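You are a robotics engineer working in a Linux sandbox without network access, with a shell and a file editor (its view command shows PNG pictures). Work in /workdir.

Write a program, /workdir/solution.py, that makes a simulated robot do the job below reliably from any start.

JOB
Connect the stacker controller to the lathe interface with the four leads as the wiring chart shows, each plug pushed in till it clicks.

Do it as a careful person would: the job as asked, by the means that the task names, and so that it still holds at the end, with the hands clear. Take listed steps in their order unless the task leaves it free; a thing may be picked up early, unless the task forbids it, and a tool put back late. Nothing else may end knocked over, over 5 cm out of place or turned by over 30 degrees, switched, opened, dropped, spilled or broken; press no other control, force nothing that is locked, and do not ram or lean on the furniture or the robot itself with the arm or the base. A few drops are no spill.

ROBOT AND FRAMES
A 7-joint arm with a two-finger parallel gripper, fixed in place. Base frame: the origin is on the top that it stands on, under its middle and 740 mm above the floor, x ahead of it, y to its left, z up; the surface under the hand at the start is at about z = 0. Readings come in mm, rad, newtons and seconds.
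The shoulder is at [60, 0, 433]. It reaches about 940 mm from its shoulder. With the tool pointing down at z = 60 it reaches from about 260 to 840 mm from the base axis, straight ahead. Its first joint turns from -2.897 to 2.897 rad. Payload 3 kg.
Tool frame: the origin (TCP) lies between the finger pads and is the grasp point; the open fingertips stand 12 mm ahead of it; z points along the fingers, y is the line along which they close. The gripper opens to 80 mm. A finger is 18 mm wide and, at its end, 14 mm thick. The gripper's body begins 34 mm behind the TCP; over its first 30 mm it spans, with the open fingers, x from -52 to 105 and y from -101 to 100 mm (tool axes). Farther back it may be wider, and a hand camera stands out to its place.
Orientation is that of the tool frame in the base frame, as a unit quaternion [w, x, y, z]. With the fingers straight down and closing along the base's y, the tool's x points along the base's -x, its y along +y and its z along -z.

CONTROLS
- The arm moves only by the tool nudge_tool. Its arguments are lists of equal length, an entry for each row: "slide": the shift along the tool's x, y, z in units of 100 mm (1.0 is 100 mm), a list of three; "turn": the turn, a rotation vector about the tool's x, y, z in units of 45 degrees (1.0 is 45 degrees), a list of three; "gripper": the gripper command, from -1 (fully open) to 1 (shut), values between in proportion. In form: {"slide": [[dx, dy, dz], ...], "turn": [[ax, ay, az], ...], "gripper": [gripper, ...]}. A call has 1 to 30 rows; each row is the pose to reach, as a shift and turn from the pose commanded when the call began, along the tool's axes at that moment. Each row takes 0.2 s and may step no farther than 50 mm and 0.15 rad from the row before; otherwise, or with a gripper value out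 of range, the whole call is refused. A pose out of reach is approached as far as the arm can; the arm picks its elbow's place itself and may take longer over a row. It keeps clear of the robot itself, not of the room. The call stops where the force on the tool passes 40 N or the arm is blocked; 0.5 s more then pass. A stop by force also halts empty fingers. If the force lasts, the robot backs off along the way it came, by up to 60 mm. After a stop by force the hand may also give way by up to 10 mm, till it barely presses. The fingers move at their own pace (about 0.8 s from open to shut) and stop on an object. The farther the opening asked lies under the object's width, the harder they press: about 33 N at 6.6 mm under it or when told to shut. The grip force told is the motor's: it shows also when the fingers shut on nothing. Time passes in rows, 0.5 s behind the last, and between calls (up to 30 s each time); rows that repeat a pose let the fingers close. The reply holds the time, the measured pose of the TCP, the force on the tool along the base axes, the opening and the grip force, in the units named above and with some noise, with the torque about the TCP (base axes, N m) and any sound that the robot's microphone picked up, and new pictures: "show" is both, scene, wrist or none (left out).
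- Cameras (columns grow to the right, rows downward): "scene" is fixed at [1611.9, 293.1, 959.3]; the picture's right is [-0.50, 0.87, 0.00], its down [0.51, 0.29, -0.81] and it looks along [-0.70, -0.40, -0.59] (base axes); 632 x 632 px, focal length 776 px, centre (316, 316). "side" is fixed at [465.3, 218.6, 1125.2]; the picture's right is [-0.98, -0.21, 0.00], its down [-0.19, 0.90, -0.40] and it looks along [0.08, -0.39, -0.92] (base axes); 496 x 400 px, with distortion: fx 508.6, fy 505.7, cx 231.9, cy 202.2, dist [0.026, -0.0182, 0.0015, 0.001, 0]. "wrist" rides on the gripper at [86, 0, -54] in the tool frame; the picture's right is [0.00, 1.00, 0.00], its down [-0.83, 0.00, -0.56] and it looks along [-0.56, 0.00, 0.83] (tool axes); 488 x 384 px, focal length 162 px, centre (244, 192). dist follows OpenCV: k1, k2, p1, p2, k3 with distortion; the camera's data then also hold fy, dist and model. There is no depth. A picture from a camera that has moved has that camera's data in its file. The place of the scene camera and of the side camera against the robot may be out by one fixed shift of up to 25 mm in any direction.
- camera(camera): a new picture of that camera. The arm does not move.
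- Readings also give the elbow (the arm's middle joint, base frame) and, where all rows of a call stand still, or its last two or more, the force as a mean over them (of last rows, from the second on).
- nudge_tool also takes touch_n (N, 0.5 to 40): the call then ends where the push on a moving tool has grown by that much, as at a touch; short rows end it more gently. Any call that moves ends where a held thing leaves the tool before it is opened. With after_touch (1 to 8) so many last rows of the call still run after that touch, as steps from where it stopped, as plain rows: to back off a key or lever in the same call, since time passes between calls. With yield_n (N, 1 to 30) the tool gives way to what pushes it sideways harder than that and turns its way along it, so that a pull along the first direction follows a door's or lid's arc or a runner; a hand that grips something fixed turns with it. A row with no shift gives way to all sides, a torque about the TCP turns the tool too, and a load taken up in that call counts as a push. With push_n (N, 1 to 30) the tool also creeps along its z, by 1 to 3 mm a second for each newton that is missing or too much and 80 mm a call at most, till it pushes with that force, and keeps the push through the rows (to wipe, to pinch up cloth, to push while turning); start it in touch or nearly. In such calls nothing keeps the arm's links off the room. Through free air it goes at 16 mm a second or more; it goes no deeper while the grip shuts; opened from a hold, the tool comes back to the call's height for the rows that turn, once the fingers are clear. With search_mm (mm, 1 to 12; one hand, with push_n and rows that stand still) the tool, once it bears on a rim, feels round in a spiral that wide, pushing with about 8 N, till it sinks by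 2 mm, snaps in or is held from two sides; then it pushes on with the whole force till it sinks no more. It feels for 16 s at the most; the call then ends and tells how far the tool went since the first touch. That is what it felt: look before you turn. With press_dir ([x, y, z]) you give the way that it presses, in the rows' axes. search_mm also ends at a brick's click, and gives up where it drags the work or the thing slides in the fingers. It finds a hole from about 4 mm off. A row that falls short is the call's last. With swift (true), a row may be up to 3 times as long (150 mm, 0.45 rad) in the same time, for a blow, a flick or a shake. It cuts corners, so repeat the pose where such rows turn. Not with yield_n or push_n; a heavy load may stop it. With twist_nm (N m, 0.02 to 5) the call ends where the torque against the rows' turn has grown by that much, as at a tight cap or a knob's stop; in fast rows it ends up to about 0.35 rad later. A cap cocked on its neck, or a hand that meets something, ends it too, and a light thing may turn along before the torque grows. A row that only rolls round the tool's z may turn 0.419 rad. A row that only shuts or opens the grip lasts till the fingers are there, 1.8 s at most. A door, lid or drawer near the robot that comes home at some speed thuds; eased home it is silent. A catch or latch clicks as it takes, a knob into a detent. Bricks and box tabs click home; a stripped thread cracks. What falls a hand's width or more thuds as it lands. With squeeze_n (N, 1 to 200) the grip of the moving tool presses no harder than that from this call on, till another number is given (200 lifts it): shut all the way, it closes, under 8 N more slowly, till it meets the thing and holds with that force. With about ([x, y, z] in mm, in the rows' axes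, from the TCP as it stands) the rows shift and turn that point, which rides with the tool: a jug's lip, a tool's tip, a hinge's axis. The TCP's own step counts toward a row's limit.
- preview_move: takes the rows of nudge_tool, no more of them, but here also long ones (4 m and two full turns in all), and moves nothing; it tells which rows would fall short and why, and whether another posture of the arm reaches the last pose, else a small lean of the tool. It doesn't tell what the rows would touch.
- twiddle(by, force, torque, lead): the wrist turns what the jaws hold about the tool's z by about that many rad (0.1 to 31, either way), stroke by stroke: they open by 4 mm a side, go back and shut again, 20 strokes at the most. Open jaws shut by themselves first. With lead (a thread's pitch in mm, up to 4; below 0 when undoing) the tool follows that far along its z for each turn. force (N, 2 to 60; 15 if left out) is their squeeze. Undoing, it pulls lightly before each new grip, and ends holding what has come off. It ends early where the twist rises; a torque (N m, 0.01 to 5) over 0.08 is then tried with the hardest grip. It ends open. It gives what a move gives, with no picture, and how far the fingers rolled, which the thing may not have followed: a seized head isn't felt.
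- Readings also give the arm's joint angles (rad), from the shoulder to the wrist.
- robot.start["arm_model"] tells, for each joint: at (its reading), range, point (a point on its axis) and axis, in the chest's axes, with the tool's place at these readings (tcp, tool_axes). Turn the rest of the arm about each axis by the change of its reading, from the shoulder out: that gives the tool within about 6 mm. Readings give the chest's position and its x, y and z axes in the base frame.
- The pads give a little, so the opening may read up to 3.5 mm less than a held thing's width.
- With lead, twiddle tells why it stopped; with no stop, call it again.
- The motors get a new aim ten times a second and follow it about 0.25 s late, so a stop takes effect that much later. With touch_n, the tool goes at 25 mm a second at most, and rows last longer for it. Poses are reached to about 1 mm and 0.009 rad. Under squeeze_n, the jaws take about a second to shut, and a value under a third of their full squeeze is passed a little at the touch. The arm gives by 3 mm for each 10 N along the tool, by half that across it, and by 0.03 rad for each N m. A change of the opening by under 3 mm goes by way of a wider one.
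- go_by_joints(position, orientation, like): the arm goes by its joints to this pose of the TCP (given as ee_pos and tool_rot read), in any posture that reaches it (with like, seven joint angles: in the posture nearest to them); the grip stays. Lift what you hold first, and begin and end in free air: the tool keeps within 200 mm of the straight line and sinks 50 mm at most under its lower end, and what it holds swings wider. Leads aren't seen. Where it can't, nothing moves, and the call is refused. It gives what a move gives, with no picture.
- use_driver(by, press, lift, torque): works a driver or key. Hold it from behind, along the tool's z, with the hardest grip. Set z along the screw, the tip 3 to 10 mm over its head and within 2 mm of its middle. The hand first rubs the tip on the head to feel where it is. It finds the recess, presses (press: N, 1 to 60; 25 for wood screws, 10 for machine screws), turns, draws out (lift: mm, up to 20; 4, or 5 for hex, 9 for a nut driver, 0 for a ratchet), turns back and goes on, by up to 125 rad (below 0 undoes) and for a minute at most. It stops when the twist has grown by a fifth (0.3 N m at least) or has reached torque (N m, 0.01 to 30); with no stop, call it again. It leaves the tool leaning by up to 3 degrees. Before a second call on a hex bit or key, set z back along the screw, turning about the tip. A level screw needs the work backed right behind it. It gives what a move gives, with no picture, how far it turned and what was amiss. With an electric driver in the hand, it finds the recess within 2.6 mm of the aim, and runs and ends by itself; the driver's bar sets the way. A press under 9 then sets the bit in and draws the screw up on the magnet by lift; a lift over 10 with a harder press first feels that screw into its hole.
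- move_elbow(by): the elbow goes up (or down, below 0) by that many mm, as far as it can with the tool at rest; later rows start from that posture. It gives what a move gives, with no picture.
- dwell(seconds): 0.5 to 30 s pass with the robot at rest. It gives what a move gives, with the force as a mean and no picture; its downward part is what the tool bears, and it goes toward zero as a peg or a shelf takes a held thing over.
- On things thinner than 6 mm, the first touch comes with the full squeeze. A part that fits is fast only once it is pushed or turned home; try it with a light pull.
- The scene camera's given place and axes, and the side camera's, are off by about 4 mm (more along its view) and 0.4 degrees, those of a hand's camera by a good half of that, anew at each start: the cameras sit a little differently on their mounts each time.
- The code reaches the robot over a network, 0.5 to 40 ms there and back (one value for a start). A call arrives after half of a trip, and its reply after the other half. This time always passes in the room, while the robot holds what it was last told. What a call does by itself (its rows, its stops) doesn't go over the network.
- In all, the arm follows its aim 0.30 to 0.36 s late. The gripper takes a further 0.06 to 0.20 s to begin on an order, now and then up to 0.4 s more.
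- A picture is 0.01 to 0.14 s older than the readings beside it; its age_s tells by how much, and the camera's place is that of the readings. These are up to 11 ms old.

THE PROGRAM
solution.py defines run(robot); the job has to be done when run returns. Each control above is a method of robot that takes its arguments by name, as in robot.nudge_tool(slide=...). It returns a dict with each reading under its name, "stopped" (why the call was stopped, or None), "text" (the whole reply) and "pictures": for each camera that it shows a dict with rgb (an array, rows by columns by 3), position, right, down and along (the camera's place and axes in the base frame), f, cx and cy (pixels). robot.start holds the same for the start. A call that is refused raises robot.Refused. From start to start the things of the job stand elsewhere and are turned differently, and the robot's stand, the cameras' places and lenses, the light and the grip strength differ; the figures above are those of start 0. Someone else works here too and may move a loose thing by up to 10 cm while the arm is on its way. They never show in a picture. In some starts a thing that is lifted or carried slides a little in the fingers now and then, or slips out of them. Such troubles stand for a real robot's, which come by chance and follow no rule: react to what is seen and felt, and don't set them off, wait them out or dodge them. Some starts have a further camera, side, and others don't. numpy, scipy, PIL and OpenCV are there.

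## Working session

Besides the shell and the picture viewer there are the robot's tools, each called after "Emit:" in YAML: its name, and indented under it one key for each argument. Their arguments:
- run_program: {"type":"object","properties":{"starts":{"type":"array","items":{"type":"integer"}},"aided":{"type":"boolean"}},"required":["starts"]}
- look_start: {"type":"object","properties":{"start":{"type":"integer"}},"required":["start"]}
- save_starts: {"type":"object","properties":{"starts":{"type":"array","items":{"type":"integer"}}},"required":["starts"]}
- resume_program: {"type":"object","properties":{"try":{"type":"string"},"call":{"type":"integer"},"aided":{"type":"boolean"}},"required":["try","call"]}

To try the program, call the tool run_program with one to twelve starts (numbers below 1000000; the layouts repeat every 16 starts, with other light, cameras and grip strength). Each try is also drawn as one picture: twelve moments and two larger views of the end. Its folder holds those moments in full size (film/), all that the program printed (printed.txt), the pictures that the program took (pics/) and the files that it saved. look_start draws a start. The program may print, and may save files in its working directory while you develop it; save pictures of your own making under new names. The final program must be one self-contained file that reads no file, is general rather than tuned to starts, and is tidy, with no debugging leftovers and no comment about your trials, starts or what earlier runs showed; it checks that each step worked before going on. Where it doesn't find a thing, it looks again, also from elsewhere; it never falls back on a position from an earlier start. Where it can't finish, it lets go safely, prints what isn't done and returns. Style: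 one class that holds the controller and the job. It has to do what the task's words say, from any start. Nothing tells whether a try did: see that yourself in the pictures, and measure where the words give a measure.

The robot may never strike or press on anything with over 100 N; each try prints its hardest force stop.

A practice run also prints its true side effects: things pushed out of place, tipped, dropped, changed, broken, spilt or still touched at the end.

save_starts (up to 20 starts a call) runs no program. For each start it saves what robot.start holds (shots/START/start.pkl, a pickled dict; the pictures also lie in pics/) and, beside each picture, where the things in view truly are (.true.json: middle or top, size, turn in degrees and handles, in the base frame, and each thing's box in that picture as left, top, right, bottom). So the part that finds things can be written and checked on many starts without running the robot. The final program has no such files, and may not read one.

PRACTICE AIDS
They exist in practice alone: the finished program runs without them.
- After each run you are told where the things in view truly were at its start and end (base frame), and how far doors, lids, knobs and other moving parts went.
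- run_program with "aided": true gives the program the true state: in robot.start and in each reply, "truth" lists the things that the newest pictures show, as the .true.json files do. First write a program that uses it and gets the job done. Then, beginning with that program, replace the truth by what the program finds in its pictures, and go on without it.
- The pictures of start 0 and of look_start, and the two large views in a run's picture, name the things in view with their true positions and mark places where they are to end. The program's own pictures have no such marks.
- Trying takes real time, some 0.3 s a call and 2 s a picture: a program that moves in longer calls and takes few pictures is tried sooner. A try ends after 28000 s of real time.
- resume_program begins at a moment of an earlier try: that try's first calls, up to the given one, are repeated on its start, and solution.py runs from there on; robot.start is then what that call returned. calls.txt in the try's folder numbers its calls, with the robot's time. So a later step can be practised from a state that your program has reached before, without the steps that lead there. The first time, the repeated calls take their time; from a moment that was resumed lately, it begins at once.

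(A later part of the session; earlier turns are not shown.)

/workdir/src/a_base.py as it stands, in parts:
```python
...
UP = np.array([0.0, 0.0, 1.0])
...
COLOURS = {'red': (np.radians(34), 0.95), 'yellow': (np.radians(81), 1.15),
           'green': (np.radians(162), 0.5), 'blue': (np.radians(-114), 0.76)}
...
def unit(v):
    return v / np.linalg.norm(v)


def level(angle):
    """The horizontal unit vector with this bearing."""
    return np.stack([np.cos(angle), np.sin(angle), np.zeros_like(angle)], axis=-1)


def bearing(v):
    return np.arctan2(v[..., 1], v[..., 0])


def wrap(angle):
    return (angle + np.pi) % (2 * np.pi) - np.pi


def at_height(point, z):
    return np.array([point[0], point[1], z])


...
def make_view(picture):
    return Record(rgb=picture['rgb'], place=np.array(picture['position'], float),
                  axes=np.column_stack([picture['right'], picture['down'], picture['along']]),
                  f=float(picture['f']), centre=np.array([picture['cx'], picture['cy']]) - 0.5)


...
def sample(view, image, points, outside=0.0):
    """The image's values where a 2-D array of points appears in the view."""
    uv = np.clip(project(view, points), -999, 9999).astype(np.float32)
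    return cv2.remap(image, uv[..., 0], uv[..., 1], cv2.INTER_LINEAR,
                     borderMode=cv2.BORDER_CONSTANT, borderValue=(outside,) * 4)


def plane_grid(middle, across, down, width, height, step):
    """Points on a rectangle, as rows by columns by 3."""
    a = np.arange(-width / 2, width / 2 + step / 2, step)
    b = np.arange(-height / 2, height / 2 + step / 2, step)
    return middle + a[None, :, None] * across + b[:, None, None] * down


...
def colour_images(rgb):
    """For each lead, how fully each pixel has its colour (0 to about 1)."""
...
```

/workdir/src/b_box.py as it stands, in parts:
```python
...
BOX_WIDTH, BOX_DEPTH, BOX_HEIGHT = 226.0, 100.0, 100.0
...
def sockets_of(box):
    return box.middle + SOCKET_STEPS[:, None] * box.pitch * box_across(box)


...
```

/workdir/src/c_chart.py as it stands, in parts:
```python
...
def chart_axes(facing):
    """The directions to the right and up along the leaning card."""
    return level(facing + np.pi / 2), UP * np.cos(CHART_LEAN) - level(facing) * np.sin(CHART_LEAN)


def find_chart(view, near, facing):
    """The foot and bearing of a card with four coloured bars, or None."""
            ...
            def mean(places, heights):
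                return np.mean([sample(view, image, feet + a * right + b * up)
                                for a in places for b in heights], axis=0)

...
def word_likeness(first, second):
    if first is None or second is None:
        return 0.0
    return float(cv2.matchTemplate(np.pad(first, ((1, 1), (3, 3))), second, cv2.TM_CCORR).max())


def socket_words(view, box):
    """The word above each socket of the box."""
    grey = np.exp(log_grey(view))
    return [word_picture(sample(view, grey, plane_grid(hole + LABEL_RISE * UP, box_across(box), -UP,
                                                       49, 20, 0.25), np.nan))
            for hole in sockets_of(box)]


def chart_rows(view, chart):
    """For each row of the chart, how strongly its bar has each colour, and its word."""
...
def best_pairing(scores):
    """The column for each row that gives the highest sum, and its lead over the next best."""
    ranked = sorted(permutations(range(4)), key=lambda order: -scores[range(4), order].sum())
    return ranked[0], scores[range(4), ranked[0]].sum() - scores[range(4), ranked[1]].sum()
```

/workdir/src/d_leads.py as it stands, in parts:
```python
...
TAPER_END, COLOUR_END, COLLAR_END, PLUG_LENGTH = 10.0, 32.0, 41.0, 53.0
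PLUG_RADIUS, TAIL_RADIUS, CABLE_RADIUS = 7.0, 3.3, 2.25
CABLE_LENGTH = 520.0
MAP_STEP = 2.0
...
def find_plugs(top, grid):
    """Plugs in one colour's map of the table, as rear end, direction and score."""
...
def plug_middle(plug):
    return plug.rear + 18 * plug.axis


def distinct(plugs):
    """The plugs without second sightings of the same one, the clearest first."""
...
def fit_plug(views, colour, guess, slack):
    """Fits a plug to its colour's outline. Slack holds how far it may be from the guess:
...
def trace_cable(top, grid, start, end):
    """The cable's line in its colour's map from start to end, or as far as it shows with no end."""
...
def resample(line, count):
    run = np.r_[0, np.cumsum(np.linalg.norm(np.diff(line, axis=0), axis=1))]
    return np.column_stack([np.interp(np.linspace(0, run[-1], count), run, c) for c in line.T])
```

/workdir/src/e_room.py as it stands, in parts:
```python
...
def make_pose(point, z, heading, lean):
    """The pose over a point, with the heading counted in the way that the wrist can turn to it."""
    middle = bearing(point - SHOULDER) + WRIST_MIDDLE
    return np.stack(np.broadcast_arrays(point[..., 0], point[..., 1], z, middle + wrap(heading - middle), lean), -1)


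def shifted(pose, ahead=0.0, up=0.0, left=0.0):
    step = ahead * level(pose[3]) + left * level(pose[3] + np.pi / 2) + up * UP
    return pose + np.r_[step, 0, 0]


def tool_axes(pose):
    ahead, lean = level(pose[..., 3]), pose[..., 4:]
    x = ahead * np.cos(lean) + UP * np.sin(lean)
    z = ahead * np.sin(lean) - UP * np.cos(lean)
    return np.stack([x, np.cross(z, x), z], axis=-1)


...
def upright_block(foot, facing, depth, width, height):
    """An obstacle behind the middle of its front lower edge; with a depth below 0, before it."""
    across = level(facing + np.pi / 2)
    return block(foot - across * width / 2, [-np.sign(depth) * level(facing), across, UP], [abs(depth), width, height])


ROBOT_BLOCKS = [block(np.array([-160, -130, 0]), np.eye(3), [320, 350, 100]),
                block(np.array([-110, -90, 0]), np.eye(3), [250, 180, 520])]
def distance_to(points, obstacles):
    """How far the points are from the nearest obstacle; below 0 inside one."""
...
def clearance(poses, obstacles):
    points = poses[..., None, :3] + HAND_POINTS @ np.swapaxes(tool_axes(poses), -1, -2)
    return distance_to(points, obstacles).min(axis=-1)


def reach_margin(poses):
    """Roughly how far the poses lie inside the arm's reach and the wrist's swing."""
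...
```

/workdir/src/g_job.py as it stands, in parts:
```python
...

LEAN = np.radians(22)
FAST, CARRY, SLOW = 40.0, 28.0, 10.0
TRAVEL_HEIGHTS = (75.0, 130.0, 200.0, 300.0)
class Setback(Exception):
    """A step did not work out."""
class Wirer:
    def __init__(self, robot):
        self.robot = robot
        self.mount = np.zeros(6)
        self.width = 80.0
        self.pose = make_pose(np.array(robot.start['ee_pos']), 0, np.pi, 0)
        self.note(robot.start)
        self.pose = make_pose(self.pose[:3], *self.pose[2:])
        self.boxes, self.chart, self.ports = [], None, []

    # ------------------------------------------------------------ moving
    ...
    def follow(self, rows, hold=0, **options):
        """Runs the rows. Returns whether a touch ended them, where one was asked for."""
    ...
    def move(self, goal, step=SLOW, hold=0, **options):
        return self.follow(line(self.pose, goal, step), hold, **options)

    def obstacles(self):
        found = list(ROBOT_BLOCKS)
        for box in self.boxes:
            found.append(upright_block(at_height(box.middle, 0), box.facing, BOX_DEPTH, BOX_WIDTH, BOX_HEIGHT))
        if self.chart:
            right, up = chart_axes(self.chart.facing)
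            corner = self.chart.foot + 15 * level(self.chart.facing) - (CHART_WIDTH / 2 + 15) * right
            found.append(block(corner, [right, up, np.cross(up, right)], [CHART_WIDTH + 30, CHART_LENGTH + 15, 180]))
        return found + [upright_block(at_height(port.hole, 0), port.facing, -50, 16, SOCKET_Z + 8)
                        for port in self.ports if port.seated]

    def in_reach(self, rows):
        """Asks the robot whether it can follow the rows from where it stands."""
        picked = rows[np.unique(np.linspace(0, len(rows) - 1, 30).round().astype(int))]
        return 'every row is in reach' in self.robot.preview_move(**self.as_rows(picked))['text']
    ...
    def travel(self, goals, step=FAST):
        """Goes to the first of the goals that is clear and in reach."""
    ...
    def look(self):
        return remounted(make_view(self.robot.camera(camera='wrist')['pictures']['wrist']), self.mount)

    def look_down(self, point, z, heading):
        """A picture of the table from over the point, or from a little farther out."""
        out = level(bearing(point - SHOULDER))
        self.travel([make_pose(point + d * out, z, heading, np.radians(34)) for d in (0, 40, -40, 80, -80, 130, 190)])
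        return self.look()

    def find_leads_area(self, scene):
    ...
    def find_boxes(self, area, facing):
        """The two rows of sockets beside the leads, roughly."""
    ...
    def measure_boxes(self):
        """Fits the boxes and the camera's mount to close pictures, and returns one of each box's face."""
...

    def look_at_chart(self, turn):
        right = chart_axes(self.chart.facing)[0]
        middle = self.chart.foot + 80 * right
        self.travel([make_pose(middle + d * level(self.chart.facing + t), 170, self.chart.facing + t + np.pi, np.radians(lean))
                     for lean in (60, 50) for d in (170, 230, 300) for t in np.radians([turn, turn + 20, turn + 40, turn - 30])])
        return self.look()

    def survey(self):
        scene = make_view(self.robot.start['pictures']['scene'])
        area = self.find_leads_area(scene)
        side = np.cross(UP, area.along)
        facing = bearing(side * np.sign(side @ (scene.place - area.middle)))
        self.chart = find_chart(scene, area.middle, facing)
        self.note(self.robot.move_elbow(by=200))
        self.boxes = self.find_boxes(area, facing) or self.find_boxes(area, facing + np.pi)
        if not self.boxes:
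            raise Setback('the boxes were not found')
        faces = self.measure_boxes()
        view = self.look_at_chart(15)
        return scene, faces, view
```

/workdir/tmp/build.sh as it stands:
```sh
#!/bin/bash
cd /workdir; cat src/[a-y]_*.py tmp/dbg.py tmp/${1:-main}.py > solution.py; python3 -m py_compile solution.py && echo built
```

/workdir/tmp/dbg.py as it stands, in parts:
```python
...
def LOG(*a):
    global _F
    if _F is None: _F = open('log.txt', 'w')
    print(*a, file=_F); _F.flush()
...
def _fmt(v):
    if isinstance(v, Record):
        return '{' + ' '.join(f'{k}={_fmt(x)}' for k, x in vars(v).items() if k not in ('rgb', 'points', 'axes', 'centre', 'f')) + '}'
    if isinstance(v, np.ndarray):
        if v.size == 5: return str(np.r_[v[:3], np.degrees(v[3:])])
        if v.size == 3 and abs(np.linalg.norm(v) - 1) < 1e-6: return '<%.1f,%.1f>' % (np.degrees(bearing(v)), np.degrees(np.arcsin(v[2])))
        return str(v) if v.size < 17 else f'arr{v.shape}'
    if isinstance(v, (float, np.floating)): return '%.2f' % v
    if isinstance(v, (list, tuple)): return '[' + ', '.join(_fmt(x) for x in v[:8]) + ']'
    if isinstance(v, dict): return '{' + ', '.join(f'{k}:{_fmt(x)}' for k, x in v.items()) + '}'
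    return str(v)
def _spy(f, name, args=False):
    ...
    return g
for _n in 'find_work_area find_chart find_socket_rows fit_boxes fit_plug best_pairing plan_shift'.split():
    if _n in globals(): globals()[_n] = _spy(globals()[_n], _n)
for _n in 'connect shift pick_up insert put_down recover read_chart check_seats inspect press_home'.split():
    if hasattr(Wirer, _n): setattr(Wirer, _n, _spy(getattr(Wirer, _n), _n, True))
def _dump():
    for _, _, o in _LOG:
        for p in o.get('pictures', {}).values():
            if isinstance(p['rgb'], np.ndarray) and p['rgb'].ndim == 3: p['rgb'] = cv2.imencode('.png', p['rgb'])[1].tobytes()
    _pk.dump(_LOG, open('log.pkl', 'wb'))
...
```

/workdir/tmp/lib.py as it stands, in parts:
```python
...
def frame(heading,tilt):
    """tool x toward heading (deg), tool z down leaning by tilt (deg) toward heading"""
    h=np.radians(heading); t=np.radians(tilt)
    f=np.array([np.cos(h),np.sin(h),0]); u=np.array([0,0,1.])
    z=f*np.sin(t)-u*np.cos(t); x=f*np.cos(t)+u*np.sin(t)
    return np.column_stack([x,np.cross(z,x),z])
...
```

View /workdir/tmp/m.png

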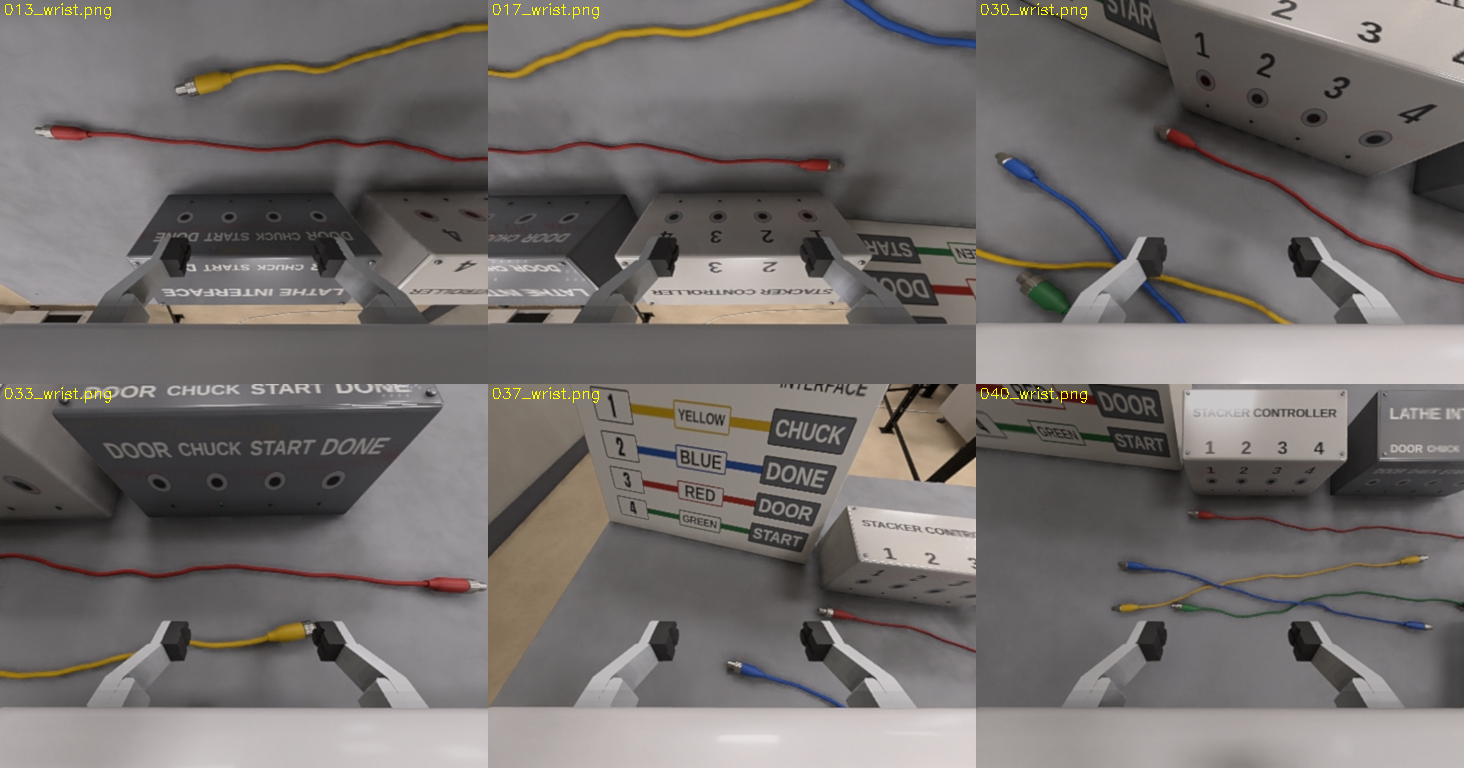

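```bash
cd /workdir && cat >> src/e_room.py <<'EOF'


def hidden(eye, points, obstacles):
    """Which points the obstacles hide from the eye."""
    found = np.zeros(points.shape[:-1], bool)
    for obstacle in obstacles:
        start, way = (eye - obstacle.middle) @ obstacle.axes, (points - eye) @ obstacle.axes + 1e-9
        first, second = (-obstacle.half - 4 - start) / way, (obstacle.half + 4 - start) / way
        enter, leave = np.minimum(first, second).max(axis=-1), np.maximum(first, second).min(axis=-1)
        found |= (enter < leave) & (enter < 1) & (leave > 0)
    return found
EOF
cat > src/f_plan.py <<'EOF'


# ---------------------------------------------------------------- planning

LEAN = np.radians(22)
GRIP_AT = 20.0
JAW_WIDTH = 28.0
LINK = 20.0
ZONE_ALONG, ZONE_OUT = 450.0, 420.0
FINGER_PRINT = np.array([(ahead, left) for ahead in (-8, 3, 14) for left in np.linspace(-28, 28, 9)])
NOSE_PRINT = np.array([(ahead, left) for ahead in (22, 31) for left in (-5, 5)])


def table_grasp(point, heading, lean):
    """The pose over a point with the fingertips just above the table."""
    return make_pose(point, 12 * np.cos(lean) + 9 * np.abs(np.sin(lean)) + 1, heading, lean)


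def plug_grasp(plug):
    return table_grasp(plug.rear + GRIP_AT * plug.axis, bearing(plug.axis), LEAN)


def room_for(poses, obstacles):
    return np.minimum(clearance(poses, obstacles) - 5, reach_margin(poses))


def gap_to(others, poses, outline):
    """How far the outline under the hand stays from the points of other leads."""
    ahead, left = level(poses[..., None, 3]), level(poses[..., None, 3] + np.pi / 2)
    points = poses[..., None, :3] + outline[:, :1] * ahead + outline[:, 1:] * left
    return others.query(points[..., :2], distance_upper_bound=60)[0].min(axis=-1).clip(max=60) - 3


def plug_gap(others, poses):
    return gap_to(others, poses, np.vstack([FINGER_PRINT, NOSE_PRINT]))


def dragged(chain, index, targets):
    """Where the chain of points comes to lie when one of them is drawn to each of the targets."""
    chains = np.repeat(chain[None], len(targets), axis=0)
    links = [(i, i + 1) for i in range(index - 1, -1, -1)] + [(i, i - 1) for i in range(index + 1, len(chain))]
    for share in np.linspace(0, 1, 21)[1:]:
        chains[:, index] = chain[index] + share * (targets - chain[index])
        for follower, leader in links:
            way = chains[:, follower] - chains[:, leader]
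            chains[:, follower] = chains[:, leader] + way * LINK / np.maximum(np.linalg.norm(way, axis=1), LINK)[:, None]
    return chains


def end_grasps(chains, end):
    inner = 2 if end == 0 else -3
    return table_grasp(chains[..., end, :], bearing(chains[..., end, :] - chains[..., inner, :]), LEAN)


def awkwardness(chains, lead, bench, obstacles):
    """How badly a lead that lies along each of the chains can be picked up by its free plugs."""
    cost = 0.6 * np.maximum(135 - distance_to(chains, obstacles), 0).mean(axis=-1)
    for end in lead.free_ends:
        grasps = end_grasps(chains, end)
        room = room_for(grasps, obstacles)
        cost += np.clip(45 - room, 0, 120) + 40 * (room < 8) + np.maximum(25 - plug_gap(lead.others, grasps), 0)
    beyond = np.maximum(np.abs((chains - bench.middle) @ bench.along) - ZONE_ALONG, (chains - bench.middle) @ bench.out - ZONE_OUT)
    return cost + 5 * np.maximum(beyond.max(axis=-1), 0)


def handles(lead, index, obstacles):
    """The grasps that are open at one point of the lead's chain, the roomiest first."""
    chain = lead.chain
    heading = bearing(chain[max(index - 1, 0)] - chain[min(index + 1, len(chain) - 1)])
    poses = np.array([table_grasp(chain[index], heading + turn, lean) for turn in (0, np.pi) for lean in (0.0, LEAN)])
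    room = room_for(poses, obstacles)
    usable = (room > 3) & (gap_to(lead.others, poses, FINGER_PRINT) > 2)
    order = np.argsort(-np.minimum(room, 40) + 30 * poses[:, 4])
    return poses[order[usable[order]]]


def plan_shifts(lead, bench, obstacles):
    """Ways to draw a lead to where its free plugs can be picked up, the best first."""
    chain, last = lead.chain, len(lead.chain) - 1
    steps = np.array([d * level(a) for d in (50, 90, 140, 200, 270, 350) for a in np.radians(np.arange(0, 360, 22.5))])
    now = awkwardness(chain, lead, bench, obstacles)
    shifts = []
    for index in [end % len(chain) for end in lead.free_ends] + list(range(5, last - 4, 2)):
        for grasp in handles(lead, index, obstacles)[:1]:
            targets = chain[index] + steps
            for end in {0, -1} - set(lead.free_ends):
                targets = targets[np.linalg.norm(targets - chain[end], axis=1) < LINK * abs(end % len(chain) - index) - 40]
            if not len(targets):
                continue
            chains = dragged(chain, index, targets)
            turn = 0
            if index in (0, last):
                turn = wrap(end_grasps(chains, -(index > 0))[:, 3] - end_grasps(chain, -(index > 0))[3])
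            goals = table_grasp(targets, grasp[3] + turn, grasp[4])
            cost = awkwardness(chains, lead, bench, obstacles) + 0.04 * np.linalg.norm(targets - chain[index], axis=1)
            cost += 1000 * ((room_for(goals, obstacles) < 15) | (np.abs(goals[:, 3] - grasp[3]) > 2.6))
            cost += 2 * np.maximum(6 - gap_to(lead.others, goals, FINGER_PRINT), 0)
            best = cost.argmin()
            if cost[best] < 1000:
                shifts.append(Record(gain=now - cost[best], grasp=grasp, goal=goals[best], index=index))
    return sorted(shifts, key=lambda shift: -shift.gain)


def pose_for_plug(held, tip, axis):
    """The pose that brings the tip of the plug in the hand to a point, level and along the axis."""
    pose = make_pose(tip, 0, bearing(axis) + np.arcsin(held.axis[1]), np.arctan2(held.axis[2], held.axis[0]))
    pose[:3] = tip - tool_axes(pose) @ (held.rear + PLUG_LENGTH * held.axis)
    return pose
EOF
python3 - <<'EOF'
s=open('/workdir/src/g_job.py').read()
s=s.replace('''LEAN = np.radians(22)
FAST''','''NOSE_LENGTH = PLUG_LENGTH - COLLAR_END
PUSH_STIFFNESS = 2.1
FAST''')
s=s.replace('''        self.boxes, self.chart, self.ports = [], None, []
''','''        self.boxes, self.chart, self.bench, self.ports = [], None, None, []
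        self.held = self.taken_at = None
''')
s=s.replace('''    def obstacles(self):
        found = list(ROBOT_BLOCKS)
        for box in self.boxes:
            found.append(upright_block(at_height(box.middle, 0), box.facing, BOX_DEPTH, BOX_WIDTH, BOX_HEIGHT))
''','''    def settle(self, goal):
        """Goes the last bit to the goal and corrects what is left."""
        for _ in range(3):
            self.move(goal, hold=1)
            if np.linalg.norm(self.pose[:3] - goal[:3]) < 0.4:
                return

    def set_jaws(self, width):
        self.width = width
        self.follow(self.pose[None], hold=2)
        return self.reply['opening']

    def things(self):
        """The boxes, the chart and the seated plugs as obstacles."""
        found = [upright_block(at_height(box.middle, 0), box.facing, BOX_DEPTH, BOX_WIDTH, BOX_HEIGHT)
                 for box in self.boxes]
''')
s=s.replace('''                        for port in self.ports if port.seated]
''','''                        for port in self.ports if port.seated]

    def obstacles(self):
        return ROBOT_BLOCKS + self.things()
''')
s=s.replace('''    def look_down(self, point, z, heading):''','''    def look_down(self, point, z, heading, lean=34):''').replace("heading, np.radians(34)) for d in (0, 40","heading, np.radians(lean)) for d in (0, 40")
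i=s.index('    def survey(self):')
s=s[:i]+'''    def read_chart(self, scene, faces):
        """Lists the eight sockets with the colour that belongs in each."""
        labels = [socket_words(face, box) for face, box in zip(faces, self.boxes)]
        colours, likeness = np.zeros((4, 4)), np.zeros((2, 4, 4))
        sightings = [(scene, self.chart)] if self.chart else []
        for turn in (15, 45, -15):
            view = self.look_for_chart(turn)
            chart = find_chart(view, self.bench.middle, bearing(self.bench.out))
            if chart:
                self.chart = chart
                sightings.append((view, chart))
            for seen_in, seen in sightings:
                bars, words = chart_rows(seen_in, seen)
                colours += bars
                likeness += [[[word_likeness(word, label) for label in row] for word in words] for row in labels]
            sightings = []
            lathe = int(np.argmax([scores.max(axis=1).sum() for scores in likeness]))
            (tints, tint_lead), (names, name_lead) = best_pairing(colours), best_pairing(likeness[lathe])
            if tint_lead > 0.5 and name_lead > 0.25:
                break
        if min(tint_lead, name_lead) < 0.1:
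            raise Setback('the wiring chart could not be read')
        for row in range(4):
            for side, box, k in (('stacker', self.boxes[1 - lathe], row), ('lathe', self.boxes[lathe], names[row])):
                self.ports.append(Record(colour=list(COLOURS)[tints[row]], side=side, hole=sockets_of(box)[k],
                                         facing=box.facing, seated=False))

    def survey(self):
        scene = make_view(self.robot.start['pictures']['scene'])
        area = self.find_leads_area(scene)
        side = np.cross(UP, area.along)
        facing = bearing(side * np.sign(side @ (scene.place - area.middle)))
        self.chart = find_chart(scene, area.middle, facing)
        self.boxes = self.find_boxes(area, facing) or self.find_boxes(area, facing + np.pi)
        if not self.boxes:
            raise Setback('the boxes were not found')
        self.boxes.sort(key=lambda box: np.linalg.norm(box.middle))
        faces = self.measure_boxes()
        near, far = (at_height(box.middle, 0) for box in self.boxes)
        self.bench = Record(middle=(near + far) / 2, along=unit(far - near),
                            out=unit(level(self.boxes[0].facing) + level(self.boxes[1].facing)))
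        self.read_chart(scene, faces)

    def colour_maps(self, view, grid):
        """Each lead's colour on a grid over the table, without what stands on it."""
        shown = ~hidden(view.place, grid, self.things())
        return {colour: sample(view, image, grid) * shown for colour, image in colour_images(view.rgb).items()}

    def see_leads(self):
        """The leads that still have a free plug, as they lie now."""
        bench = self.bench
        places = [bench.middle + along * bench.along + 280 * bench.out for along in (-160, 180)]
        places.sort(key=lambda place: np.linalg.norm(place - self.pose[:3]))
        views = [self.look_down(place, 220, bearing(-bench.out), 20) for place in places]
        grid = plane_grid(bench.middle + 200 * bench.out + PLUG_RADIUS * UP, bench.along,
                          np.cross(UP, bench.along), 1300, 680, MAP_STEP)
        maps = [self.colour_maps(view, grid) for view in views]
        tops = {colour: np.max([m[colour] for m in maps], axis=0) for colour in COLOURS}
        leads = []
        for colour in COLOURS:
            ports = [port for port in self.ports if port.colour == colour and not port.seated]
            if ports:
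                plugs = distinct([plug for m in maps for plug in find_plugs(m[colour], grid)])
                plugs = [plug for plug in plugs if plug.score > 0.9][:len(ports)]
                leads.append(Record(colour=colour, ports=ports, plugs=plugs, top=tops[colour], grid=grid,
                                    others=other_leads(tops, grid, colour)))
        return leads

    # ------------------------------------------------------------ handling a lead

    def lower_and_grip(self, grasp, widths):
        """Lowers the open fingers to the table and shuts them on something of a width in this range."""
        self.settle(shifted(grasp, up=17))
        self.move(grasp, step=3, hold=1, touch_n=3)
        if self.pose[2] > grasp[2] + 1.8:
            raise Setback('the fingers landed on something')
        self.taken_at = grasp
        if not widths[0] < self.set_jaws(0) < widths[1]:
            self.taken_at = None
            raise Setback('the fingers did not get hold of it')

    def measure_held(self, colour, plug, slack):
        """Fits the plug in the fingers, starting from where it should be, and keeps its place in the tool frame."""
        plug = fit_plug([self.look()], colour, plug, slack)
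        if not plug:
            raise Setback(f'the {colour} plug does not sit right in the fingers')
        self.held = Record(rear=(plug.rear - self.pose[:3]) @ self.axes, axis=plug.axis @ self.axes)

    def held_plug(self):
        return Record(rear=self.pose[:3] + self.axes @ self.held.rear, axis=self.axes @ self.held.axis)

    def pick_up(self, colour, plug):
        self.width = JAW_WIDTH
        views = []
        for back, up in ((45, 75), (0, 35)):
            grasp = plug_grasp(plug)
            self.travel([shifted(grasp, -back * share, up) for share in (1, 0.5, 0)])
            views.append(self.look())
            grid = plane_grid(at_height(plug_middle(plug), PLUG_RADIUS), level(0), level(np.pi / 2), 140, 140, MAP_STEP)
            tops = self.colour_maps(views[-1], grid)
            near = [p for p in distinct(find_plugs(tops[colour], grid))
                    if np.linalg.norm(p.rear - plug.rear) < 25 and p.axis @ plug.axis > 0.8]
            if not near:
                raise Setback(f'the {colour} plug is not where it was seen')
            plug = near[0]
        plug = fit_plug(views, colour, plug, (4, 4, 2, 0.15, 0.06))
        if not plug:
            raise Setback(f'the {colour} plug could not be measured')
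        grasp = plug_grasp(plug)
        if clearance(grasp, self.obstacles()) < 3 or plug_gap(other_leads(tops, grid, colour), grasp) < -1:
            raise Setback(f'there is no room for the fingers at the {colour} plug')
        self.lower_and_grip(grasp, (10, 14.5))
        self.measure_held(colour, plug, (2, 1.5, 0.4, 0.06, 0.02))

    def let_go(self):
        """Lays down what the hand holds where it is, opens the fingers and rises."""
        if self.taken_at is not None:
            self.move(np.r_[self.pose[:2], self.taken_at[2] + 1, self.pose[3:]], step=4, touch_n=3)
        self.held = self.taken_at = None
        self.set_jaws(max(self.width, JAW_WIDTH))
        self.move(shifted(self.pose, up=40))

    def depth_in(self, port):
        plug = self.held_plug()
        return (port.hole - plug.rear - PLUG_LENGTH * plug.axis) @ level(port.facing)

    def push(self, way, step=2.0):
        """Moves on by this much along the held plug. Returns whether it clicked."""
        self.move(self.pose + np.r_[way * self.held_plug().axis, 0, 0], step, hold=2)
        return bool(self.reply.get('heard'))

    def push_force(self):
        return -np.dot(self.reply.get('mean force', self.reply['ft_force']), self.held_plug().axis)

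    def insert(self, port):
        out = level(port.facing)
        self.move(shifted(self.pose, ahead=-12, up=40))
        self.travel([pose_for_plug(self.held, port.hole + 22 * out, -out)], CARRY)
        self.measure_held(port.colour, self.held_plug(), (1.5, 0.7, 0.7, 0.03, 0.02))
        if clearance(pose_for_plug(self.held, port.hole - NOSE_LENGTH * out, -out), self.obstacles()) < 2:
            raise Setback('the plug has slid too far in the fingers')
        self.settle(pose_for_plug(self.held, port.hole + 4 * out, -out))
        self.push(10)
        if self.depth_in(port) < 2.5:
            raise Setback('the plug did not enter its socket')
        if not self.push(NOSE_LENGTH + 2.5):
            raise Setback('the plug did not click')
        self.push(1 - self.push_force() / PUSH_STIFFNESS, step=3)
        port.seated, self.held, self.taken_at = True, None, None
        self.set_jaws(JAW_WIDTH)
        self.move(shifted(self.pose, ahead=-8, up=35))

    def connect(self, lead, plug, port):
        self.pick_up(lead.colour, plug)
        self.insert(port)

    def shift(self, lead, plan):
        """Takes the lead by its cable or a plug and draws it elsewhere."""
        self.width = JAW_WIDTH
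        self.travel([shifted(plan.grasp, up=45)])
        left = level(plan.grasp[3] + np.pi / 2)
        strip = plane_grid(at_height(plan.grasp, CABLE_RADIUS + 1), left, level(plan.grasp[3]), 40, 12, 1)
        profile = self.colour_maps(self.look(), strip)[lead.colour].mean(axis=0)
        if profile.max() < 0.3:
            raise Setback(f'the {lead.colour} lead is not where it was seen')
        grasp = shifted(plan.grasp, left=np.median(np.flatnonzero(profile > profile.max() / 2)) - 20)
        if clearance(grasp, self.obstacles()) < 3:
            raise Setback(f'there is no room for the hand at the {lead.colour} lead')
        self.lower_and_grip(grasp, (0.8, 14.5))
        self.travel([shifted(plan.goal, up=18)], CARRY * 0.7)
        self.let_go()

    # ------------------------------------------------------------ the job

    def next_connection(self, leads):
        """The lead, plug and socket to take next, or None if a lead has to be shifted first."""
        obstacles, choices = self.obstacles(), []
        for lead in leads:
            rooms = [room_for(plug_grasp(plug), obstacles) for plug in lead.plugs]
            if len(rooms) < len(lead.ports) or min(rooms) < 0:
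                return None, lead
            ports = min(permutations(lead.ports),
                        key=lambda order: sum(np.sum((port.hole - plug.rear) ** 2) for port, plug in zip(order, lead.plugs)))
            for plug, port, room in zip(lead.plugs, ports, rooms):
                if plug_gap(lead.others, plug_grasp(plug)) > 1:
                    choices.append(((len(ports), min(rooms), room), (lead, plug, port)))
        if not choices:
            return None, leads[0]
        return min(choices, key=lambda choice: choice[0])[1], None

    def step(self):
        leads = self.see_leads()
        connection, lead = self.next_connection(leads)
        if connection:
            self.connect(*connection)
            return
        lay_chain(lead, [port for port in self.ports if port.colour == lead.colour and port.seated])
        plans = plan_shifts(lead, self.bench, self.obstacles())
        if not plans:
            raise Setback(f'the {lead.colour} lead cannot be got hold of')
        self.shift(lead, plans[0])

    def recover(self):
        """Puts back what the hand still holds and rises."""
        if self.taken_at is not None and self.reply['opening'] > 0.8:
            if self.pose[2] > self.taken_at[2] + 5:
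                self.move(shifted(self.pose, ahead=-25), step=4)
                self.travel([shifted(self.taken_at, up=25)], CARRY)
        else:
            self.taken_at = None
        self.let_go()

    def work(self):
        self.survey()
        for _ in range(40):
            if all(port.seated for port in self.ports):
                break
            try:
                self.step()
            except Setback as setback:
                print(f'Trying again: {setback}.')
                self.recover()
'''
s=s.replace('''    def look_at_chart(self, turn):
        right = chart_axes(self.chart.facing)[0]
        middle = self.chart.foot + 80 * right
        self.travel([make_pose(middle + d * level(self.chart.facing + t), 170, self.chart.facing + t + np.pi, np.radians(lean))
''','''    def look_for_chart(self, turn):
        facing, middle = bearing(self.bench.out), self.bench.middle + 10 * turn * self.bench.along
        if self.chart:
            facing, middle = self.chart.facing, self.chart.foot + 80 * chart_axes(self.chart.facing)[0]
        self.travel([make_pose(middle + d * level(facing + t), 170, facing + t + np.pi, np.radians(lean))
''')
open('/workdir/src/g_job.py','w').write(s)
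s=open('/workdir/src/f_plan.py').read()
s=s.replace('''def gap_to(''','''def other_leads(tops, grid, colour):
    """The points that the other leads cover in the maps, for looking up."""
    covered = np.max([top for name, top in tops.items() if name != colour], axis=0) > 0.4
    return cKDTree(grid[covered][:, :2])


def gap_to(''')
s=s.replace('''def dragged(''','''def lay_chain(lead, seated):
    """Gives the lead a chain of points from one plug's grip to the other's, and the chain's free ends."""
    ends = [at_height(port.hole + 60 * level(port.facing), PLUG_RADIUS) for port in seated]
    ends += [plug.rear for plug in lead.plugs]
    if not ends:
        ends.append(trace_cable(lead.top, lead.grid, lead.grid.reshape(-1, 3)[lead.top.argmax()], None)[-1])
    cable = trace_cable(lead.top, lead.grid, ends[0], ends[1] if len(ends) > 1 else None)
    cable = resample(cable, int(CABLE_LENGTH / LINK) + 1)
    grips = [2 * cable[0] - cable[1], 2 * cable[-1] - cable[-2]]
    for i, plug in enumerate(lead.plugs, len(seated)):
        grips[i] = plug.rear + GRIP_AT * plug.axis
    lead.chain, lead.free_ends = np.vstack([grips[0], cable, grips[1]]), [0, -1][len(seated):]


def dragged(''')
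open('/workdir/src/f_plan.py','w').write(s)
s=open('/workdir/tmp/dbg.py').read()
s=s.replace("best_pairing plan_shift'","best_pairing plan_shifts'").replace("'axes', 'centre', 'f')","'axes', 'centre', 'f', 'top', 'grid', 'others', 'chain', 'ports')").replace("recover read_chart","recover see_leads read_chart")
s=s.replace("def _dump():","""for _n in 'depth_in push_force'.split(): setattr(Wirer, _n, _spy(getattr(Wirer, _n), _n))
_mh = Wirer.measure_held
def _mh2(s, *a, **k):
    r = _mh(s, *a, **k); h = s.held; T = tool_axes(np.array([0, 0, 0, 0, LEAN]))
    LOG('  HELD tip', np.round(T @ (h.rear + 53 * h.axis), 2).tolist(), 'rear', np.round(T @ h.rear, 2).tolist()); return r
Wirer.measure_held = _mh2
def _dump():""")
open('/workdir/tmp/dbg.py','w').write(s)
EOF
cat > tmp/main.py <<'EOF'
def main(w):
    w.work()
    print('seated', sum(p.seated for p in w.ports))
EOF
sed -i 's/for _ in range(40):/for _ in range(14):/' src/g_job.py; tmp/build.sh
```

```text
built
```

Emit:
run_program:
  starts: [0,7]

```text
start 0: the program ran to its end; ended at 476 s after 338 calls; force stops 0; side effects: io blue lead is still touched; picture: runs/009_start0/film.png
truly, at the start (base frame, mm): yellow lead middle [552.0, -181.0, 3.0]; yellow plug middle [830.0, -125.0, 7.0], turned -86.0 degrees; yellow plug middle [271.0, -225.0, 7.0], turned -80.0 degrees; blue lead middle [540.0, -150.0, 5.0]; blue plug middle [818.0, -208.0, 7.0], turned -95.0 degrees; blue plug middle [260.0, -97.0, 7.0], turned -96.0 degrees; red lead middle [399.0, -288.0, 3.0]; red plug middle [682.0, -309.0, 7.0], turned -93.0 degrees; red plug middle [115.0, -266.0, 7.0], turned -93.0 degrees; green lead middle [432.0, -138.0, 3.0]; green plug middle [712.0, -127.0, 7.0], turned -95.0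 degrees; green plug middle [151.0, -136.0, 7.0], turned -101.0 degrees
truly, at the end (base frame, mm): yellow lead middle [573.0, -155.0, 6.0]; yellow plug middle [835.0, -56.0, 7.0], turned 115.0 degrees; yellow plug middle [294.0, -186.0, 7.0], turned -92.0 degrees; blue lead middle [438.0, 116.0, 17.0]; blue plug middle [529.0, -78.0, 7.0], turned -159.0 degrees; blue plug middle [401.0, 219.0, -167.0], turned -29.0 degrees; red lead middle [588.0, -169.0, 4.0]; red plug middle [868.0, -125.0, 7.0], turned -85.0 degrees; red plug middle [307.0, -201.0, 7.0], turned -85.0 degrees; green lead middle [506.0, 171.0, -85.0]; green plug middle [475.0, -8.0, 15.0], turned 165.0 degrees; green plug middle [551.0, 200.0, -336.0], turned 11.0 degrees
Trying again: the arm fell short: out of reach.
Trying again: the plug has slid too far in the fingers.
Trying again: no clear way to where the hand has to go.
Trying again: no clear way to where the hand has to go.
Trying again: the blue plug does not sit right in the fingers.
Trying again: the green lead is not where it was seen.
seated 0
real 490 calls 338

start 7: the program ran to its end; ended at 79 s after 386 calls; force stops 0; side effects: none; picture: runs/009_start7/film.png
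truly, at the start (base frame, mm): yellow lead middle [444.0, -225.0, 3.0]; yellow plug middle [729.0, -221.0, 7.0], turned -88.0 degrees; yellow plug middle [160.0, -228.0, 7.0], turned -88.0 degrees; blue lead middle [525.0, 11.0, 3.0]; blue plug middle [805.0, -37.0, 7.0], turned -99.0 degrees; blue plug middle [244.0, 59.0, 7.0], turned -99.0 degrees; red lead middle [508.0, -106.0, 3.0]; red plug middle [792.0, -120.0, 7.0], turned -92.0 degrees; red plug middle [224.0, -91.0, 7.0], turned -92.0 degrees; green lead middle [336.0, -144.0, 3.0]; green plug middle [621.0, -133.0, 7.0], turned -86.0 degrees; green plug middle [52.0, -156.0, 7.0], turned -87.0 degrees
truly, at the end (base frame, mm): yellow lead middle [444.0, -225.0, 3.0]; yellow plug middle [729.0, -221.0, 7.0], turned -88.0 degrees; yellow plug middle [160.0, -228.0, 7.0], turned -88.0 degrees; blue lead middle [525.0, 11.0, 3.0]; blue plug middle [805.0, -37.0, 7.0], turned -99.0 degrees; blue plug middle [244.0, 59.0, 7.0], turned -99.0 degrees; red lead middle [634.0, -84.0, 5.0]; red plug middle [913.0, -132.0, 7.0], turned -94.0 degrees; red plug middle [353.0, -38.0, 7.0], turned 89.0 degrees; green lead middle [336.0, -144.0, 3.0]; green plug middle [621.0, -133.0, 7.0], turned -86.0 degrees; green plug middle [52.0, -156.0, 7.0], turned -87.0 degrees
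Trying again: no clear way to where the hand has to go.
Trying again: no clear way to where the hand has to go.
Trying again: no clear way to where the hand has to go.
Trying again: no clear way to where the hand has to go.
    ~~~~~~~~~~~^^
  File "solution.py", line 1008, in let_go
    self.move(shifted(self.pose, up=40))
    ~~~~~~~~~^^^^^^^^^^^^^^^^^^^^^^^^^^^
  File "solution.py", line 769, in move
    return self.follow(line(self.pose, goal, step), hold, **options)
           ~~~~~~~~~~~^^^^^^^^^^^^^^^^^^^^^^^^^^^^^^^^^^^^^^^^^^^^^^
  File "solution.py", line 765, in follow
    raise Setback(f"the arm fell short: {self.reply['stopped'] or 'out of reach'}")
<run_path>.Setback: the arm fell short: out of reach

real 130 calls 386
```

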